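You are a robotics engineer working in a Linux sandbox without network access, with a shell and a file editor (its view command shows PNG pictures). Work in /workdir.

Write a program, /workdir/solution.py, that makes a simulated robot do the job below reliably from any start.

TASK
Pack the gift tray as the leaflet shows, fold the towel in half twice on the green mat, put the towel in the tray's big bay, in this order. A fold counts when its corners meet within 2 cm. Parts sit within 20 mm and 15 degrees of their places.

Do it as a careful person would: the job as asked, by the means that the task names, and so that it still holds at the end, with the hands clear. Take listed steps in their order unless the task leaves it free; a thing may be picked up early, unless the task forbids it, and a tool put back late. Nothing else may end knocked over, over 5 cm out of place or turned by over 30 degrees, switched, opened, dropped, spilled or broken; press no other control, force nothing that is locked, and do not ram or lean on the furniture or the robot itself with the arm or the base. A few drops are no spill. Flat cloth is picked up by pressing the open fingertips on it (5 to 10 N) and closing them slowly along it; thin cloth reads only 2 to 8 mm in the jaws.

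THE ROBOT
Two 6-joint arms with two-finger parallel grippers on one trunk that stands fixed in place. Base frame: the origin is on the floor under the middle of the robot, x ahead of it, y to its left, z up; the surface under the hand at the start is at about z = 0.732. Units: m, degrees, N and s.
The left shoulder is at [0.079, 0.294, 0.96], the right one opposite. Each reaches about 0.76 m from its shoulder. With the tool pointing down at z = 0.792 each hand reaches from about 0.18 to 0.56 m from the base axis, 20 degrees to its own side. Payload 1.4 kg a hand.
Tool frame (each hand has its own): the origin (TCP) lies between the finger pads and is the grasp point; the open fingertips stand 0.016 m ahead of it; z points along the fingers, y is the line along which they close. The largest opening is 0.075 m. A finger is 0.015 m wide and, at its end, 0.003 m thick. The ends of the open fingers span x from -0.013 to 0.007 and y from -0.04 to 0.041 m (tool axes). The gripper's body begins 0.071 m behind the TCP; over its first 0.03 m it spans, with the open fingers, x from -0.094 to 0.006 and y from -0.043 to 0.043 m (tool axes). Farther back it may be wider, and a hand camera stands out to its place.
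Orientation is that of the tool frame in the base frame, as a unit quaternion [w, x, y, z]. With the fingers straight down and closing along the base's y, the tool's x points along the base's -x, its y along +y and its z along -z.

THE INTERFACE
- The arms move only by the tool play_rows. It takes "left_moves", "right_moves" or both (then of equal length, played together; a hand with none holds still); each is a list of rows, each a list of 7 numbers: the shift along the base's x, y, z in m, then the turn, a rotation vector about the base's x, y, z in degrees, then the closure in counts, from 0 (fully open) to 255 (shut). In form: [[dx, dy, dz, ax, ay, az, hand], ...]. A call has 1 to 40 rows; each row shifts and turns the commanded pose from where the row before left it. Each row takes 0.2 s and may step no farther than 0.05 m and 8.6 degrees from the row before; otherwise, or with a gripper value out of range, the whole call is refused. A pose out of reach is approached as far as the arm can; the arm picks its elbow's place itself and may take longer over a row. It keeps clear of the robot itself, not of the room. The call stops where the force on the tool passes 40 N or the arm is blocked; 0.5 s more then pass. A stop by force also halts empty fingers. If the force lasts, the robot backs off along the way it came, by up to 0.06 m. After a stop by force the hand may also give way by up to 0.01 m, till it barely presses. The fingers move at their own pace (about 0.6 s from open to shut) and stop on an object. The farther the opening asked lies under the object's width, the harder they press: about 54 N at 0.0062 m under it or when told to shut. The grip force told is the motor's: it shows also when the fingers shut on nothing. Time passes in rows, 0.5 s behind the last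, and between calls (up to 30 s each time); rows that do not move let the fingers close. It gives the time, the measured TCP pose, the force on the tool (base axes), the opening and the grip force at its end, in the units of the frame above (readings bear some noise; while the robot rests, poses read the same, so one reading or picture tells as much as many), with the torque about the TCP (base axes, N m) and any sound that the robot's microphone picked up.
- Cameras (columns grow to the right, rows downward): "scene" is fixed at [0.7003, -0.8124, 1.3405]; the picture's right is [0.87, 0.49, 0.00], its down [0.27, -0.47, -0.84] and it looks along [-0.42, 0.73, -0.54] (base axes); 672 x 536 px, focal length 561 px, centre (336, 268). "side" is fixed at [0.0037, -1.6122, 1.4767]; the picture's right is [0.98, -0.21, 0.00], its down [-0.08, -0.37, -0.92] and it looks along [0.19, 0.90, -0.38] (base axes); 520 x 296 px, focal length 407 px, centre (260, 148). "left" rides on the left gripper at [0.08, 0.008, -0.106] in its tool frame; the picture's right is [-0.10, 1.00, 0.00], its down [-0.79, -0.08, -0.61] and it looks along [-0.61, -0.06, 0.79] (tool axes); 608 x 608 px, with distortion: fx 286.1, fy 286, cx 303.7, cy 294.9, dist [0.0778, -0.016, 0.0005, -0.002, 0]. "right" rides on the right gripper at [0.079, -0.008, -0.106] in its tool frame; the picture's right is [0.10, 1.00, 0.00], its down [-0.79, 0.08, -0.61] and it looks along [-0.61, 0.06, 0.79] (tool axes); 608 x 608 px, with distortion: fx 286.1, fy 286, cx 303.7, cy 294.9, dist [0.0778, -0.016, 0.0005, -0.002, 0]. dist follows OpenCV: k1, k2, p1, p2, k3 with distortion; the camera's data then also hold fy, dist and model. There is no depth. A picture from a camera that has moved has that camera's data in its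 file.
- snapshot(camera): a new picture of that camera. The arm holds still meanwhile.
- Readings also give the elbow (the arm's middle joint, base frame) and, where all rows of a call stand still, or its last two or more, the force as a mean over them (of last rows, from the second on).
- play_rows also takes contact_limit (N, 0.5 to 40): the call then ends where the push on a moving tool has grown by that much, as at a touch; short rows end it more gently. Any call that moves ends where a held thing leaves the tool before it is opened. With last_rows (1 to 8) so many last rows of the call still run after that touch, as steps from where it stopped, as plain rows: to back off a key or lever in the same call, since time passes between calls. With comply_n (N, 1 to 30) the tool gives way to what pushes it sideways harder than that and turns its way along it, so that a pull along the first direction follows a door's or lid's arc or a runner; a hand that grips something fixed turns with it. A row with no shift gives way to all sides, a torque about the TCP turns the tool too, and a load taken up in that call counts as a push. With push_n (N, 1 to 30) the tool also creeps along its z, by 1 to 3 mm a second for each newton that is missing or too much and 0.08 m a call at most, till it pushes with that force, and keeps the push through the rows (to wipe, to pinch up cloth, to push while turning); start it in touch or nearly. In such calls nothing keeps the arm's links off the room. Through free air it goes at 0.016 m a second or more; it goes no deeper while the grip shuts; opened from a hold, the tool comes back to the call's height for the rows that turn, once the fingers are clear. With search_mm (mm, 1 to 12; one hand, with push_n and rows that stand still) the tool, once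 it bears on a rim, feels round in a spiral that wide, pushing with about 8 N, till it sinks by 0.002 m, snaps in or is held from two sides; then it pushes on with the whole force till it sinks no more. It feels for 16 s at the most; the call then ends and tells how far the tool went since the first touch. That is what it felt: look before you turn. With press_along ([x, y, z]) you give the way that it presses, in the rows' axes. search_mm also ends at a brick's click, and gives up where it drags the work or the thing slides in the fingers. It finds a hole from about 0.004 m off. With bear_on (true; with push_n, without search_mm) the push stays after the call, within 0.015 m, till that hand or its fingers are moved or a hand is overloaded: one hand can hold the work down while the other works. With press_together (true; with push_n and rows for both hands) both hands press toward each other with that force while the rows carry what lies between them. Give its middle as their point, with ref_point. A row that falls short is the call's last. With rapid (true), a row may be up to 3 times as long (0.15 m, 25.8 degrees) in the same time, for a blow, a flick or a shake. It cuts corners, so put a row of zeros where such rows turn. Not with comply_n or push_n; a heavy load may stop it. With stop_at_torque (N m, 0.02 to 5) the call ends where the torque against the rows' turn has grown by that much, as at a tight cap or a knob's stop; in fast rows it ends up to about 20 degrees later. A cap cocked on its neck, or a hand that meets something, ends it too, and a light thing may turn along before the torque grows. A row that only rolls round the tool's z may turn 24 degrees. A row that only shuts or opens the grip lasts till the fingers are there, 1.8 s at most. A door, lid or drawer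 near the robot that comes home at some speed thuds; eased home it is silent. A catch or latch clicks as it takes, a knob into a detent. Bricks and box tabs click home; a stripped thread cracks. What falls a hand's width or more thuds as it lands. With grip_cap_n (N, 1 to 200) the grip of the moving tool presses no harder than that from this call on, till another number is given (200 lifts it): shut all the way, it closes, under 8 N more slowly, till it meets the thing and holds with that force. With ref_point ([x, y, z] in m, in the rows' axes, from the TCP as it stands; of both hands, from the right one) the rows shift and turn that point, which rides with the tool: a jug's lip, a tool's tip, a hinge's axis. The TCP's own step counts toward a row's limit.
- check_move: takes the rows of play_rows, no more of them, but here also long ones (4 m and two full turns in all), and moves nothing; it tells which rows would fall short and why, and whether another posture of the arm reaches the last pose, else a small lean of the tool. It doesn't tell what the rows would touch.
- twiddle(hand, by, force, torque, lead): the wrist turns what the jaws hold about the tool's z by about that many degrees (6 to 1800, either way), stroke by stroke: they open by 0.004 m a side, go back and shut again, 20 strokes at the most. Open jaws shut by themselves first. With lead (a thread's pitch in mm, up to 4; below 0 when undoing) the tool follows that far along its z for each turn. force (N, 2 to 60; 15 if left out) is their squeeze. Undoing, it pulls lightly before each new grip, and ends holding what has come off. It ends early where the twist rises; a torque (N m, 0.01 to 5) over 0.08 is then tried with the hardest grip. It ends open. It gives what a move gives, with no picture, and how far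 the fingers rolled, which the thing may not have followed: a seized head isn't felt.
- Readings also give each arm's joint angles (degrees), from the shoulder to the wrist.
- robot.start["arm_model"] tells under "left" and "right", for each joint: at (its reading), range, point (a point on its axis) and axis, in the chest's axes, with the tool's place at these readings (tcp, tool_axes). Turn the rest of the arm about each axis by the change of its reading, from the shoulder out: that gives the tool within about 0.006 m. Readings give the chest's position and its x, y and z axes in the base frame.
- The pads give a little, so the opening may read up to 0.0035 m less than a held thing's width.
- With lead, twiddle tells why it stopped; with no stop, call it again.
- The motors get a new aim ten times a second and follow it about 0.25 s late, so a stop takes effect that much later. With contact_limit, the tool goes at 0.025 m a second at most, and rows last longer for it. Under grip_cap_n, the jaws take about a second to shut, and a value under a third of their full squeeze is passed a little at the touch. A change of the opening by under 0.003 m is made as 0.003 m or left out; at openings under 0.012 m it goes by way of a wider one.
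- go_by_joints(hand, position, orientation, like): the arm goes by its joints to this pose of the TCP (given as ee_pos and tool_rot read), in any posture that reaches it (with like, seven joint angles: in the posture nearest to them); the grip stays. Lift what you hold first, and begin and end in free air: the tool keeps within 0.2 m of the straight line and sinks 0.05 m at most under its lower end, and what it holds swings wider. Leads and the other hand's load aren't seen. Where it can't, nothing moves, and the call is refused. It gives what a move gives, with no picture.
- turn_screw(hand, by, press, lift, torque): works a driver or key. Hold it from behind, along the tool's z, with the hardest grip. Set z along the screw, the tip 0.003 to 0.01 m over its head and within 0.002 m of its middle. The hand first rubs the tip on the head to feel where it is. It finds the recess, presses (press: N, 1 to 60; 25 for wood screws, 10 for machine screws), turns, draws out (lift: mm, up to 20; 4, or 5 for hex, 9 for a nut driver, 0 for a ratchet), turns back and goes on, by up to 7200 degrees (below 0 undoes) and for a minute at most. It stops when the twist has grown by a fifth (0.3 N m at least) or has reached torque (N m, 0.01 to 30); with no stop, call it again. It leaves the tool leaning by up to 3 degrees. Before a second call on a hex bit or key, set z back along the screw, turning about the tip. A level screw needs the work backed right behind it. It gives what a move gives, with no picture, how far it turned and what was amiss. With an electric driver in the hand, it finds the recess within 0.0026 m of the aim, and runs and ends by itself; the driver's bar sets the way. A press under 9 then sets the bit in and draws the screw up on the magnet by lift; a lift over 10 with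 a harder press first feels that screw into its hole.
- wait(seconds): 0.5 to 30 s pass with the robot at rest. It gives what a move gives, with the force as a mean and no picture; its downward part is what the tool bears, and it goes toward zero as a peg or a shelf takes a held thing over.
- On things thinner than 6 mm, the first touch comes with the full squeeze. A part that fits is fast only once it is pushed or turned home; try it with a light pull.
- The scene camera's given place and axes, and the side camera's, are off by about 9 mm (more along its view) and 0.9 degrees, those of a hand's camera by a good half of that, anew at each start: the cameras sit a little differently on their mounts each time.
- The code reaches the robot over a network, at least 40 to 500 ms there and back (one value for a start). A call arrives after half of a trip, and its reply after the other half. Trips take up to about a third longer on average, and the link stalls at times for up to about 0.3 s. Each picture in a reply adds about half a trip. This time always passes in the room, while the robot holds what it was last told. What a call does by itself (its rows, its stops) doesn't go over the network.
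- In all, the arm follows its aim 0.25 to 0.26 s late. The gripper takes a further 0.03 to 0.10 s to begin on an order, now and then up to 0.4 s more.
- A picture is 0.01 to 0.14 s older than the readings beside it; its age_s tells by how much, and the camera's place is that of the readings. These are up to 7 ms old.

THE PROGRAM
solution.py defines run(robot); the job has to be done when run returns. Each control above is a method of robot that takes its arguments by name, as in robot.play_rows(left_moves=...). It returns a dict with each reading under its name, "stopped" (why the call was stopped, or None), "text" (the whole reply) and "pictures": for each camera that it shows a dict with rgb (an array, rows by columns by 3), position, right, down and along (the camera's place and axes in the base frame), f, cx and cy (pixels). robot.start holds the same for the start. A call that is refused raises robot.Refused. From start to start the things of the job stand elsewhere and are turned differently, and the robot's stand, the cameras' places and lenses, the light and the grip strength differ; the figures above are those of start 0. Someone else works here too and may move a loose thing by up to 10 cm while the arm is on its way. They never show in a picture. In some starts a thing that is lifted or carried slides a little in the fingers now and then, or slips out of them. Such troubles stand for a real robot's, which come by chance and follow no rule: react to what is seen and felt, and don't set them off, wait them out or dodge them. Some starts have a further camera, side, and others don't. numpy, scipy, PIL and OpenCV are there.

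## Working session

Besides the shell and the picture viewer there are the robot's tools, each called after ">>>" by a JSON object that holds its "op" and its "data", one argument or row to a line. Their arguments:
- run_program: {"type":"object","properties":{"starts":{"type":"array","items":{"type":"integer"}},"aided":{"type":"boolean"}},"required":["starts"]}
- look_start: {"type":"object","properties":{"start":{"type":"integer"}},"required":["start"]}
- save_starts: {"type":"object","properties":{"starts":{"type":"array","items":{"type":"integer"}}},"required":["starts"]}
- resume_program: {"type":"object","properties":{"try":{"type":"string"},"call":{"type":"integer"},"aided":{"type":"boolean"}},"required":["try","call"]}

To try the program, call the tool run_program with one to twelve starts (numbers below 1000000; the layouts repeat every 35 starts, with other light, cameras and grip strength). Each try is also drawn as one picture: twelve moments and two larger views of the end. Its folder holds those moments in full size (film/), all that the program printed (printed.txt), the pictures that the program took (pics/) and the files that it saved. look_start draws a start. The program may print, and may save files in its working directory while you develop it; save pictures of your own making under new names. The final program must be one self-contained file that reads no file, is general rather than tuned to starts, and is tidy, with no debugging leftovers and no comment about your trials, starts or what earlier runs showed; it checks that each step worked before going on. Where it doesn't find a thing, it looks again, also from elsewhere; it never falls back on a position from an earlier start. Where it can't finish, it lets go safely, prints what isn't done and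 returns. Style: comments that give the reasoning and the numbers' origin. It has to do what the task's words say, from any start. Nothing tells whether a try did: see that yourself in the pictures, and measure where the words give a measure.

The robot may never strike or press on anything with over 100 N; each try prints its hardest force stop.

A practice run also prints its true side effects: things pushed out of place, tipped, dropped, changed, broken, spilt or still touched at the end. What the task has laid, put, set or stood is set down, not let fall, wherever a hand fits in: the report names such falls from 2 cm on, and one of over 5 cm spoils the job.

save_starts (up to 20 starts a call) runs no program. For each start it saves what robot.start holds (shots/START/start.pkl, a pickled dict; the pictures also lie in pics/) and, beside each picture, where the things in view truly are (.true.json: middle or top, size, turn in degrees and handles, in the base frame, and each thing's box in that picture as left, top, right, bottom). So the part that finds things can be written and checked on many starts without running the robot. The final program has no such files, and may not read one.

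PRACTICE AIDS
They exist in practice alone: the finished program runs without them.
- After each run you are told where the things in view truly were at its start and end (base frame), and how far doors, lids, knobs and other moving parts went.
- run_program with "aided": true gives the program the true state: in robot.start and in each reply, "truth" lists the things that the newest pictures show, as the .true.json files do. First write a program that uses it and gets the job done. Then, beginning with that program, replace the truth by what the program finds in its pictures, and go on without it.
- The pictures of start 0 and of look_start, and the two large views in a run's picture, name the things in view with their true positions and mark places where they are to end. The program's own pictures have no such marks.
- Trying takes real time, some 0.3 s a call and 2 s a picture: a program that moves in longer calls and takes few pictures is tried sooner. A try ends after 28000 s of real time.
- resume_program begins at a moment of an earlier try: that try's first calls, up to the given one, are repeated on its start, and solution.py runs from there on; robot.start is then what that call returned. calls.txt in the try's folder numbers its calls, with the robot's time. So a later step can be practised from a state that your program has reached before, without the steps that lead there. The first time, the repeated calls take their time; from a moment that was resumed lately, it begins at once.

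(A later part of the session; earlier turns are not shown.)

View /workdir/pics/m.png

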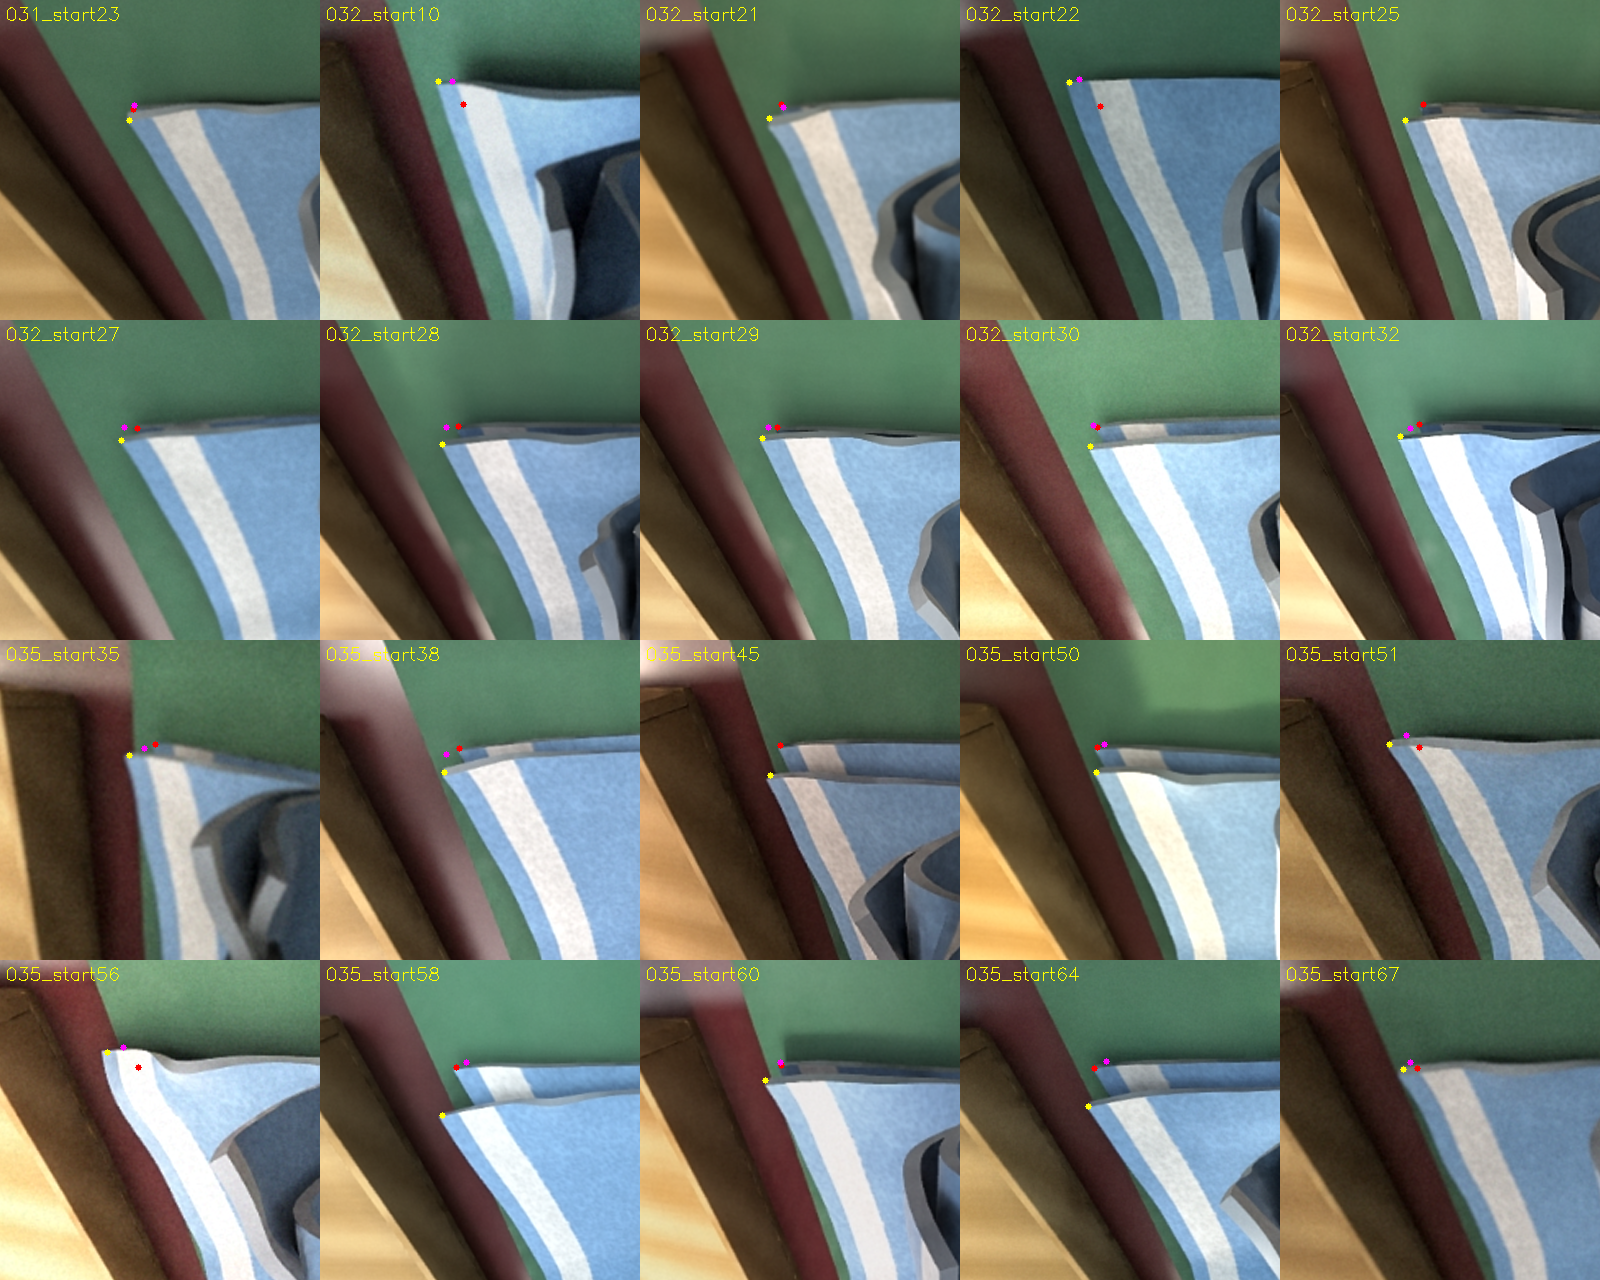

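```bash
cd /workdir; wc -l src/*.py; cat src/k_towel.py
```

```text
   216 src/a_geom.py
   413 src/b_calib.py
   147 src/c_parts.py
    76 src/d_space.py
   232 src/e_arms.py
   115 src/f_survey.py
   220 src/g_sight.py
   255 src/h_scene.py
   219 src/i_plan.py
   220 src/j_pack.py
   355 src/k_towel.py
    44 src/l_job.py
  2512 total


# ---------------------------------------------------------------------------------------------
# The towel
# ---------------------------------------------------------------------------------------------

LAYER, LOOSE_LAYER = 0.0033, 0.006       # one layer of the towel, pressed and lying loose
OUTSIDE = 0.008          # the outer fingertip lands on the mat this far beyond the edge it pinches
PRESS = {"push_n": 7, "press_along": [0, 0, -1]}      # in the middle of the range that picks up flat cloth
# By the number of layers: how far from the corner the edge is pinched, the opening it takes to
# gather all the layers, the least that the jaws read when they hold them, and how far beyond the
# fingertips the edge comes to lie when they let go.
Bite = collections.namedtuple("Bite", "inset opening least flap")
BITES = {1: Bite(0.030, 0.032, 0.0015, 0.007), 2: Bite(0.040, 0.046, 0.0052, 0.024), 4: Bite(0.050, 0.074, 0.0098, 0.060)}
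# The towel's edges, by the way they face in its own axes. Two of them add up to a corner.
FAR, NEAR, LEFT, RIGHT = np.array([(1, 0), (-1, 0), (0, 1), (0, -1)])
CORNERS = list(itertools.product((-1, 1), repeat=2))
HOP_STEPS = 24
STILL, GENTLE = {1: 1, 2: 1, 4: 1}, dict.fromkeys((1, 2, 4), ((0.008, 0.008), (0.024, 0.012), (0.05, 0.05)))
BAY_MIDDLE, BAY_HALF = np.array([0.0, 0.090]), np.array([0.130, 0.090])      # the big bay, in the tray's axes


def patch(origin, first, second, cells, spacing):
    """Points on a grid that reaches so many cells to both sides of its origin, along two directions."""
    u, v = np.mgrid[-cells[0]:cells[0] + 1, -cells[1]:cells[1] + 1] * spacing
    return origin + u[..., None] * first + v[..., None] * second


def fingertips(tool):
    return carry(tool, (0, 0, FINGERTIP_Z))


def steepest_first(views, point):
    """The views that look down on a point within 45 degrees of the vertical."""
    slopes = [(-unit(point - view.camera[:3, 3])[2], view) for view in views]
    return [view for slope, view in sorted(slopes, key=lambda pair: -pair[0]) if slope > 0.7]


def hop(start, end, height):
    """Tool poses that take a pinched edge over: low, so that the layer below is not dragged along."""
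    length = np.linalg.norm((end - start)[:2, 3])
    return [shifted(blend(start, end, share), min(height, 1.2 * share * length, 0.9 * (1 - share) * length) * UP)
            for share in np.linspace(0, 1, HOP_STEPS + 1)[1:]]


class Towel:
    """The towel on the mat: a rectangle with its x away from the robot, of one or more layers."""

    def __init__(self, scene):
        self.scene, self.arms = scene, scene.arms
        self.layers, self.half = 1, TOWEL_HALF
        self.frame, self.space, self.views, self.corners = None, None, [], {}

    def direction(self, facing):
        return self.frame[:3, :2] @ facing

    def corner(self, outward, along):
        return self.corners[tuple(outward + along)]

    # ---- Seeing it

    def covers(self, view, points):
        """1 at points of the mat that a view shows under the towel, -1 at bare ones, 0 at hidden ones.

        Glare on the table is as white as the stripes, so off the mat only blue counts.
        """
        on_mat = (np.abs(carry(inverse(self.arms.calibration.mat), points)[..., :2]) < MAT_HALF - 0.002).all(-1)
        cloth, blue = (np.float32(view.clear * (2.0 * mask - 1)) for mask in (~(view.green | view.table | view.wood), view.blue))
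        # A point is under the towel only if the towel is seen above it at all heights of the pile.
        levels = [view.project(points + height * UP) for height in (0.001, self.layers * LOOSE_LAYER - 0.001)]
        return np.min([np.where(on_mat, sample(cloth, pixels), sample(blue, pixels)) for pixels in levels], axis=0)

    def find_corner(self, views, guess, which):
        """The corner within 4 cm of a guess; None if no view shows one.

        A square of cloth with a bare border on two sides scores 1, a straight edge only 0.75.
        """
        points = patch(guess, *(self.frame[:3, :2] * which).T, (54, 54), 0.001)
        u, v = np.mgrid[-14:15, -14:15]
        inside, border = np.maximum(u, v) < 0, (np.maximum(u, v) > 0) & (np.maximum(u, v) < 7)
        for view in steepest_first(views, guess):
            covered = self.covers(view, points)
            scores = sum(cv2.filter2D(np.float32(sign * covered > 0.5), -1, part / part.sum() / 2)
                         for sign, part in ((1, inside), (-1, border)))[14:-14, 14:-14]
            if scores.max() > 0.86:
                return points[14:-14, 14:-14][scores > scores.max() - 0.005].mean(0)
        return None

    def find_edge(self, views, point, outward):
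        """Where the towel ends on a line through a point, within 2 cm of it; None if no view shows it."""
        points = patch(point, self.direction(outward), np.cross(UP, self.direction(outward)), (48, 24), 0.0005)
        for view in steepest_first(views, point):
            covered = self.covers(view, points).mean(1)
            k = covered.cumsum().argmax()
            if 8 <= k < len(covered) - 9 and covered[k - 8:k].mean() > 0.3 and covered[k + 1:k + 9].mean() < -0.3:
                return points[k:k + 2].mean((0, 1))
        return None

    def measure(self):
        """Look at the towel from above, find its rectangle, and then each of the corners."""
        self.space, self.views = self.scene.space(), []

        def look_at(spot, distance):
            self.views += filter(None, [self.scene.look_at(spot, distance, steep=True)])

        for side in (LEFT, RIGHT):
            look_at(carry(self.frame, np.r_[0.6 * side * self.half, 0]), 0.28)
        points = np.dstack([TABLE_GRID.points, np.full(TABLE_GRID.shape, MAT_Z)])
        covered = sum((self.covers(view, points) for view in self.views), np.zeros(TABLE_GRID.shape))
        covered[(np.abs(TABLE_GRID.local(self.arms.calibration.mat)) > MAT_HALF + 0.005).any(-1)] = -0.5
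        x, y, yaw = find_rectangle(covered, self.half, yaw_of(self.frame) + np.arange(-30, 31, 2))
        self.frame = flat_pose(x, y, MAT_Z, yaw)
        beyond = (np.abs(TABLE_GRID.local(self.frame)) - self.half).max(-1)
        if max(np.sum(covered[beyond < -0.012] < -0.5), np.sum(covered[beyond > 0.02] > 0.5)) > 0.03 * np.sum(beyond < 0):
            raise Trouble("the towel does not lie on the mat as it should")
        for which in CORNERS:
            guess = carry(self.frame, np.r_[which * self.half, 0])
            if self.find_corner(self.views, guess, which) is None:
                look_at(guess, 0.2)
            self.corners[which] = guess
            self.update_corner(self.views, which)

    def edge_point(self, outward, along):
        """The point of the edge that faces `outward` that is a bite's inset from the edge `along`."""
        point = self.corner(outward, along) - BITES[self.layers].inset * self.direction(along)
        found = self.find_edge(self.views, point, outward)
        return point if found is None else found

    def update_corner(self, views, which):
        found = self.find_corner(views, self.corners[tuple(which)], which)
        if found is not None:
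            self.corners[tuple(which)] = found

    # ---- Holding it

    def usable(self, hand, tool, opening):
        """Whether the arm can come down to this pose at the cloth."""
        path = self.arms.reach(hand, [shifted(tool, height * UP) for height in (0.0, 0.008, 0.05)], room=3.0)
        return path is not None and all(self.arms.headroom(hand, joints, self.space, margin, width) > 0 for joints, margin, width
                                        in zip(path[1:], (0.004, TRAVEL_MARGIN), (opening, OPEN)))

    def pinch_pose(self, hand, outward, along, skews):
        """The pose in which a hand pinches an edge, facing along it, and its skew.

        The hand is banked so that one fingertip is on the mat and the other on the cloth. It is
        tilted, and turned outwards by a skew, as far as the arm needs to reach.
        """
        opening, side = BITES[self.layers].opening, outward[1] * along[0] - outward[0] * along[1]
        point = self.edge_point(outward, along) + (0.001 + self.layers * LAYER / 2) * UP
        bank = math.degrees(math.asin(self.layers * LAYER / opening))
        for skew, tilt in sorted(itertools.product(skews, range(-24, 45, 4)), key=lambda a: a[0] + 1.2 * abs(a[1] - 8)):
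            closing = rot_z(-side * skew) @ self.direction(outward)
            tool = tip_pose(point + (OUTSIDE - opening / 2) * closing,
                            math.degrees(math.atan2(closing[1], closing[0])) + 90 * side, tilt, side * bank)
            if self.usable(hand, tool, opening):
                return tool, skew
        raise Trouble(f"the {hand} hand cannot reach the towel's edge")

    def gather(self, hands, outward, **options):
        """Shut the jaws step by step while the hands follow their outer fingers; tells why it stopped.

        So the inner fingertip pins the cloth to the mat: dragged along, it would slip on it. The
        steps are 4 mm, but under 12 mm they are 6: there, the gripper may leave a small one out.
        """
        arms, poses = self.arms, {}
        steps = np.r_[np.arange(max(arms.opening[hand] for hand in hands) - 0.004, 0.011, -0.004), 0.006, 0, 0]
        for hand in hands:
            way = arms.tool(hand)[:3, 1] * np.sign(arms.tool(hand)[:3, 1] @ self.direction(outward))
            changes = np.minimum(np.maximum(steps, BITES[self.layers].least) - arms.opening[hand], 0)
            poses[hand] = [pose(STILL[self.layers] * change / 2 * way) for change in np.repeat(np.r_[0, changes], 2)[:-1]]
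        return arms.send(poses, dict.fromkeys(hands, np.repeat(steps, 2)), **options)

    def pinch(self, outward, corners, tools):
        """Gather an edge between the fingertips and lift it a little.

        Returns how far from its corner each hand holds it; None if one holds nothing.
        """
        arms, bite, hands = self.arms, BITES[self.layers], list(tools)
        for hand in HANDS:
            if hand != hands[0]:
                arms.travel(hand, PARKED[hand], self.space)
        for hand, along in corners.items():
            arms.travel(hand, arms.reach(hand, [shifted(tools[hand], 0.05 * UP)])[0], self.space)
            planned, view = self.edge_point(outward, along), self.scene.look(hand)
            seen = self.find_edge([view], planned, outward)
            if seen is not None and np.linalg.norm(seen - planned) > 0.012:
                return None
        arms.grip(hands, bite.opening, rows=2)
        for height in (0.008, 0.008, 0.0):
            arms.move({hand: [shifted(tool, height * UP)] for hand, tool in tools.items()}, pace=0.3)
        arms.grip(hands, bite.opening, rows=5, **PRESS)
        insets = {hand: (self.corner(outward, along) - fingertips(arms.tool(hand))) @ self.direction(along)
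                  for hand, along in corners.items()}
        if self.gather(hands, outward):      # the press stays while the jaws shut, unless a stop ends it
            self.gather(hands, outward, **PRESS)
        for _ in range(2):      # the first stroke may do no more than take back the press
            arms.move({hand: [shifted(arms.tool(hand), (tools[hand][2, 3] + 0.02 - arms.tool(hand)[2, 3]) * UP)]
                       for hand in hands}, pace=0.3)
        if self.holds(hands):
            return insets
        self.let_go(tools)
        return None

    def holds(self, hands):
        return all(self.arms.opening[hand] > BITES[self.layers].least and self.arms.squeeze[hand] > 5 for hand in hands)

    def let_go(self, tools):
        """Lay the pinched cloth down at these poses, open the jaws slowly and rise from it."""
        arms = self.arms
        for _ in range(2):
            arms.move({hand: [tool] for hand, tool in tools.items()}, pace=0.3)
        held = max(arms.opening[hand] for hand in tools)
        for extra, height in GENTLE[self.layers]:
            arms.grip(list(tools), min(held + extra, OPEN), rows=2)
            for hand in tools:
                arms.rise(hand, height)

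    def left_behind(self, view, outward, along):
        """Whether a view shows cloth still lying at a corner that should have been lifted."""
        inward = -self.direction(outward), -self.direction(along)
        return self.covers(view, patch(self.corner(outward, along) + 0.012 * sum(inward), *inward, (8, 8), 0.001)).mean() > 0.6

    # ---- Folding it

    def landing_point(self, outward, along, inset):
        """Where the fingertips have to go for the corner they hold to meet the opposite one."""
        offset = self.direction(BITES[self.layers].flap * outward - inset * along)
        return self.corner(-outward, along) + offset + (0.007 + self.layers * LAYER) * UP

    def landing_pose(self, hand, outward, along, start, skew, height):
        """The pose in which a hand lays the edge it has pinched on the opposite one.

        Turned over, the cloth has its skew mirrored. The hand leans so that the edge falls outwards.
        """
        side, across = outward[1] * along[0] - outward[0] * along[1], self.direction(outward)
        point = self.landing_point(outward, along, BITES[self.layers].inset)
        heading = math.degrees(math.atan2(across[1], across[0]))
        options = itertools.product(range(-10, 50, 5), range(-40, 25, 5), range(-24, 45, 4))
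        for turn, bank, tilt in sorted(options, key=lambda a: 1.5 * abs(a[0] - skew) + abs(a[1] - 15) + abs(a[2] - 8)):
            tool = tip_pose(point, heading + side * (90 + turn), tilt, -side * bank)
            if self.usable(hand, tool, 0.03) and self.arms.reach(hand, hop(start, tool, height), -1.0) is not None:
                return tool
        raise Trouble(f"the {hand} hand cannot lay the towel's edge down")

    def try_to_fold(self, outward, corners, skews, height, bias):
        """One attempt at a fold. If the cloth is not held, it is laid back; tells whether it is over."""
        arms, starts, ends = self.arms, {}, {}
        for hand, along in corners.items():
            starts[hand], skew = self.pinch_pose(hand, outward, along, skews)
            ends[hand] = self.landing_pose(hand, outward, along, starts[hand], skew, height)
        insets = self.pinch(outward, corners, starts)
        if insets is None:
            return False
        paths = {hand: hop(arms.tool(hand), ends[hand], height) for hand in corners}
        last = round(0.075 / self.half[abs(outward[1])] / 2 * HOP_STEPS)      # the steps of the last 75 mm
        arms.move({hand: path[:-last] for hand, path in paths.items()}, pace=0.4)
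        # The lower layer slides on the mat as it is pinched and lifted, so see where it is now.
        shifts, lost = {}, not self.holds(corners)
        for hand, along in corners.items():
            view = self.scene.look(hand)
            self.update_corner([view], along - outward)
            lost |= self.left_behind(view, outward, along)
            landing = self.landing_point(outward, along, insets[hand]) + self.direction(bias[hand])
            shifts[hand] = (landing - fingertips(ends[hand])) * (1, 1, 0)
        if lost:
            arms.move({hand: hop(arms.tool(hand), starts[hand], 0.02) for hand in corners}, pace=0.4)
            self.let_go(starts)
            return False
        for hand, shift in shifts.items():
            paths[hand] = [shifted(tool, share * shift) for tool, share in zip(paths[hand][-last:], np.linspace(0.4, 1, last))]
        arms.move(paths, pace=0.3)
        self.let_go({hand: path[-1] for hand, path in paths.items()})
        return True

    def fold(self, outward, corners, skews, height, bias):
        """Take the edge that faces `outward` over to the opposite one; each hand holds one corner."""
        for _ in range(4):
            if self.try_to_fold(outward, corners, skews, height, bias):
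                break
            self.measure()
        else:
            raise Trouble("the towel could not be held")
        self.frame = shifted(self.frame, -self.direction(outward * self.half / 2))
        self.layers, self.half = 2 * self.layers, self.half * (1 - np.abs(outward) / 2)
        self.measure()

    def fold_first(self):
        """The far edge onto the near one, with both hands.

        The hands part by 6 mm to take up slack. The upper layer is laid a little to the right, as
        the second fold will push its left edge out by 16 mm on the inside of the bend.
        """
        self.frame = self.arms.calibration.mat
        self.measure()
        self.fold(FAR, {"right": RIGHT, "left": LEFT}, range(0, 50, 5), 0.055,
                  {"right": 0.012 * RIGHT + 0.002 * NEAR, "left": 0.006 * RIGHT + 0.002 * FAR})

    def fold_second(self):
        """The left end onto the right one, held near its loose corners."""
        self.fold(LEFT, {"left": NEAR}, [0], 0.08, {"left": 0.001 * RIGHT})

    # ---- Putting it in the tray

    def hanging_pose(self, point, heading, lean=0):
        """The pose in which the right hand holds the towel at this point, as near to this lean as it can."""
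        options = itertools.product(range(-20, 50, 5), range(-45, 46, 5))
        for tilt, bank in sorted(options, key=lambda a: abs(a[0] - 5) + abs(a[1] - lean)):
            tool = tip_pose(point, heading, tilt, bank)
            joints = self.arms.reach("right", [tool], room=4.0)
            if joints is not None and self.arms.headroom("right", joints[0], self.space, 0.004, 0.012) > 0:
                return tool
        raise Trouble("the right hand cannot carry the towel to the tray")

    def try_to_lift(self):
        """Pinch the end with the four corners and peel it up; tells whether the towel hangs from the hand."""
        arms, tools = self.arms, {"right": self.pinch_pose("right", RIGHT, NEAR, [0])[0]}
        spot = self.edge_point(RIGHT, NEAR) + self.direction(0.09 * LEFT)
        peeled, hanging = (self.hanging_pose(spot + height * UP, yaw_of(self.frame)) for height in (0.075, 0.205))
        if self.pinch(RIGHT, {"right": NEAR}, tools) is None:
            return False
        arms.move({"right": [peeled]}, pace=0.4)
        if self.left_behind(self.scene.look("right"), RIGHT, NEAR) or not self.holds(["right"]):
            self.let_go(tools)
            return False
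        arms.move({"right": [hanging]}, pace=0.5)
        return True

    def stow(self):
        """Lay the hanging towel along the big bay, its crease first, so that the corners stay together."""
        arms, tray, bite = self.arms, self.arms.calibration.tray, BITES[self.layers]
        # The towel hangs with its middle under the jaws, and ends with its middle in that of the bay.
        x, y = self.half[1] - bite.flap - 0.003, BAY_MIDDLE[1] - self.half[0] + bite.inset
        way = [(x - 0.125, BAY_MIDDLE[1], 0.2, 0), (x - 0.125, BAY_MIDDLE[1], 0.145, 0), (x, y, 0.028, 12)]
        over, touching, laid = (self.hanging_pose(carry(tray, point), yaw_of(tray) + 90, lean) for *point, lean in way)
        for _ in range(4):
            if self.try_to_lift():
                break
            self.measure()
        else:
            raise Trouble("the folded towel could not be held")
        arms.follow({"right": joint_line(arms.joints["right"], arms.reach("right", [over])[0])}, pace=0.5)
        arms.move({"right": pose_line(over, touching, laid)[1:]}, pace=0.3)
        self.let_go({"right": laid})
        self.check_stowed()

    def check_stowed(self):
        """The folded towel has to hide its own area of the bay's floor, and nothing of the rim."""
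        tray = self.arms.calibration.tray
        view = self.scene.look_at(carry(tray, np.r_[BAY_MIDDLE, 0]), 0.28, steep=True) or self.scene.look("right")
        cells = patch(np.r_[BAY_MIDDLE, TRAY_TOP_Z - TRAY_FLOOR_Z], *np.eye(3)[:2], (53, 37), 0.0025)
        beyond = (np.abs(cells[..., :2] - BAY_MIDDLE) - BAY_HALF).max(-1)
        on_rim, inside = (sample(np.float32(view.blue), view.project(carry(tray, cells - drop * UP))) for drop in (0, 0.008))
        share = inside[beyond < 0].mean() * BAY_HALF.prod() / self.half.prod()
        if on_rim[beyond > 0].mean() > 0.1 or not 0.6 < share < 1.15:      # a sixth of the towel is white
            raise Trouble("the towel does not lie folded in the big bay")
```

```bash
cd /workdir; diff src_034/k_towel.py src/k_towel.py; cat src/l_job.py; cat dev/build.py; cat dev/e17.py; cat dev/v1.py
```

```text
18a19
> STILL, GENTLE = {1: 1, 2: 1, 4: 1}, dict.fromkeys((1, 2, 4), ((0.008, 0.008), (0.024, 0.012), (0.05, 0.05)))
157a159,172
>     def gather(self, hands, outward, **options):
>         """Shut the jaws step by step while the hands follow their outer fingers; tells why it stopped.
> 
>         So the inner fingertip pins the cloth to the mat: dragged along, it would slip on it. The
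>         steps are 4 mm, but under 12 mm they are 6: there, the gripper may leave a small one out.
>         """
>         arms, poses = self.arms, {}
>         steps = np.r_[np.arange(max(arms.opening[hand] for hand in hands) - 0.004, 0.011, -0.004), 0.006, 0, 0]
>         for hand in hands:
>             way = arms.tool(hand)[:3, 1] * np.sign(arms.tool(hand)[:3, 1] @ self.direction(outward))
>             changes = np.minimum(np.maximum(steps, BITES[self.layers].least) - arms.opening[hand], 0)
>             poses[hand] = [pose(STILL[self.layers] * change / 2 * way) for change in np.repeat(np.r_[0, changes], 2)[:-1]]
>         return arms.send(poses, dict.fromkeys(hands, np.repeat(steps, 2)), **options)
> 
179,184c194,195
<         # The press stays while the jaws shut, unless a stop ends it. They shut by 4 mm a row, but
<         # under 12 mm by 6: there, the gripper may leave a small step out.
<         for press in ({}, PRESS):
<             steps = np.r_[np.arange(max(arms.opening[hand] for hand in hands) - 0.004, 0.011, -0.004), 0.006, 0, 0]
<             if not arms.send({hand: [np.eye(4)] * (len(steps) + 1) for hand in hands}, dict.fromkeys(hands, steps), **press):
<                 break
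---
>         if self.gather(hands, outward):      # the press stays while the jaws shut, unless a stop ends it
>             self.gather(hands, outward, **PRESS)
201,203c212,216
<         arms.grip(list(tools), min(BITES[self.layers].opening + 0.012, OPEN), rows=4)
<         for hand in tools:
<             arms.rise(hand, 0.07, pace=0.4)
---
>         held = max(arms.opening[hand] for hand in tools)
>         for extra, height in GENTLE[self.layers]:
>             arms.grip(list(tools), min(held + extra, OPEN), rows=2)
>             for hand in tools:
>                 arms.rise(hand, height)


# ---------------------------------------------------------------------------------------------
# The job
# ---------------------------------------------------------------------------------------------

def check_tray(scene):
    """Look over the packed parts, since one may have pushed another, and set right what is amiss."""
    for _ in range(3):
        view = scene.look_at(carry(scene.arms.calibration.tray, (0.02, -0.09, 0)), 0.28, steep=True)
        if view is None or all(scene.recheck(part, view) and scene.is_packed(part) for part in scene.parts):
            return
        for part in scene.parts:
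            pack(scene, part)


def withdraw(scene):
    """Set down what a hand still holds, and take both hands well clear."""
    arms, space = scene.arms, scene.space()
    for hand in HANDS:
        with contextlib.suppress(Trouble, arms.robot.Refused):
            if arms.squeeze[hand] > 5:
                arms.rise(hand, 0.015 - space.headroom(carry(arms.tool(hand), hand_points(OPEN)), 0.0), pace=0.2)
                arms.grip([hand], OPEN, rows=4)
            if arms.tool(hand)[2, 3] < SAFE_Z - 0.01:
                arms.rise(hand, SAFE_Z - arms.tool(hand)[2, 3])
            arms.travel(hand, PARKED[hand], space)


def run(robot):
    scene = Scene(Arms(robot))
    towel = Towel(scene)
    steps = [("finding the things", scene.explore)]
    steps += [(f"packing the {part.name}", functools.partial(pack, scene, part)) for part in scene.parts]
    steps += [("checking the tray", functools.partial(check_tray, scene)), ("the first fold", towel.fold_first),
              ("the second fold", towel.fold_second), ("putting the towel in the big bay", towel.stow)]
    try:
        while steps:
            steps[0][1]()
            steps.pop(0)
    except (Trouble, robot.Refused) as trouble:
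        print(f"Stopped because {trouble}. Not done: {', '.join(name for name, _ in steps)}.")
    finally:
        withdraw(scene)
import glob,sys
def source(upto='z'):
    return ''.join(open(f).read() for f in sorted(glob.glob('/workdir/src/[a-z]_*.py')) if f.split('/')[-1][0]<=upto)
def load(upto='z'):
    import types; m=types.ModuleType('sol'); sys.modules['sol']=m; open('/workdir/dev/_sol.py','w').write(source(upto)); exec(compile(source(upto),'/workdir/dev/_sol.py','exec'),m.__dict__); return m
if __name__=='__main__':
    s=source()
    for f in sys.argv[1:]: s+='\n'+open('/workdir/dev/'+f).read()
    open('/workdir/solution.py','w').write(s)
# towel only, with structured records
import random,os
R=random.Random(os.urandom(8)); REC=[]
def local(arms,F): return inverse(arms.calibration.mat)@F
def rec(kind,T,hands=(),snap=False,**k):
    arms=T.arms; tap=arms.robot
    if snap:
        for h in hands: T.scene.look(h)
    t=tap.T.get('towel'); c=None if t is None else carry(inverse(arms.calibration.mat)@gauge(arms,tap.T),np.array(t.get('own_corners') or t['corners']))
    REC.append(dict(kind=kind,n=tap.n,layers=T.layers,truth=c,frame=local(arms,T.frame),seen={w:carry(inverse(arms.calibration.mat),p) for w,p in T.corners.items()},
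        tool={h:local(arms,arms.tool(h)) for h in hands},w={h:arms.opening[h] for h in hands},G={h:arms.squeeze[h] for h in hands},F={h:arms.force[h] for h in hands},J={h:arms.joints[h] for h in hands},mat=arms.calibration.mat,tray=arms.calibration.tray,**k))
    pickle.dump(dict(rec=REC,V=VAR),open('rec.pkl','wb'))
TW=[]; VAR={}
spy(Towel,'__init__',lambda T,a,r,t:TW.append(T))
spy(Towel,'measure',lambda T,a,r,t:rec('measured',T))
spy(Towel,'pinch',lambda T,a,r,t:rec('pinched',T,list(a[2]),snap=bool(r),ok=r,planned={h:local(T.arms,p) for h,p in a[2].items()}))
spy(Towel,'let_go',lambda T,a,r,t:rec('left',T,list(a[0]),planned={h:local(T.arms,p) for h,p in a[0].items()}))
spy(Towel,'stow',lambda T,a,r,t:rec('stowed',T))
_send=Arms.send
def _s(s,poses,openings,**o):
    hs=list(poses); last=openings[hs[0]][-1]; T=TW and TW[-1].frame is not None and TW[-1]
    shut=T and last==0 and s.opening[hs[0]]>.025; opens=T and last>0 and s.asked_opening[hs[0]]==0
    if shut: rec('pressed',T,hs)
    if opens: rec('landed',T,hs,snap=True)
    r=_send(s,poses,openings,**o)
    if shut: rec('shut',T,hs,stopped=r)
    if opens: rec('opened',T,hs)
    return r
Arms.send=_s
def _f1(T,a,r,t): L=tcorners(T.arms.robot,T.arms); out('F1',(L[1]-L[0])[:2].round(),(L[2]-L[3])[:2].round())
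def _f2(T,a,r,t): L=tcorners(T.arms.robot,T.arms); out('F2',(L[1:]-L[0])[:,:2].round().astype(int).tolist(),flat_spread(L))
def _st(T,a,r,t): L=tcorners(T.arms.robot,T.arms); out('FS',(L[1:]-L[0])[:,:2].round().astype(int).tolist(),flat_spread(L))
spy(Towel,'fold_first',_f1); spy(Towel,'fold_second',_f2); spy(Towel,'stow',_st)
def choose(): pass
def experiment(tap,arms):
    choose(); out('VARIANT',VAR); sc=Scene(arms); sc.explore(); T=Towel(sc); checkpoint(tap,T)
    T.fold_first(); T.fold_second(); T.stow(); withdraw(sc)
def choose():
    VAR['o1']=R.choice((.028,.032,.038)); BITES[1]=Bite(.03,VAR['o1'],.0015,VAR['o1']-.016); BITES[2]=BITES[2]._replace(flap=.028)
```

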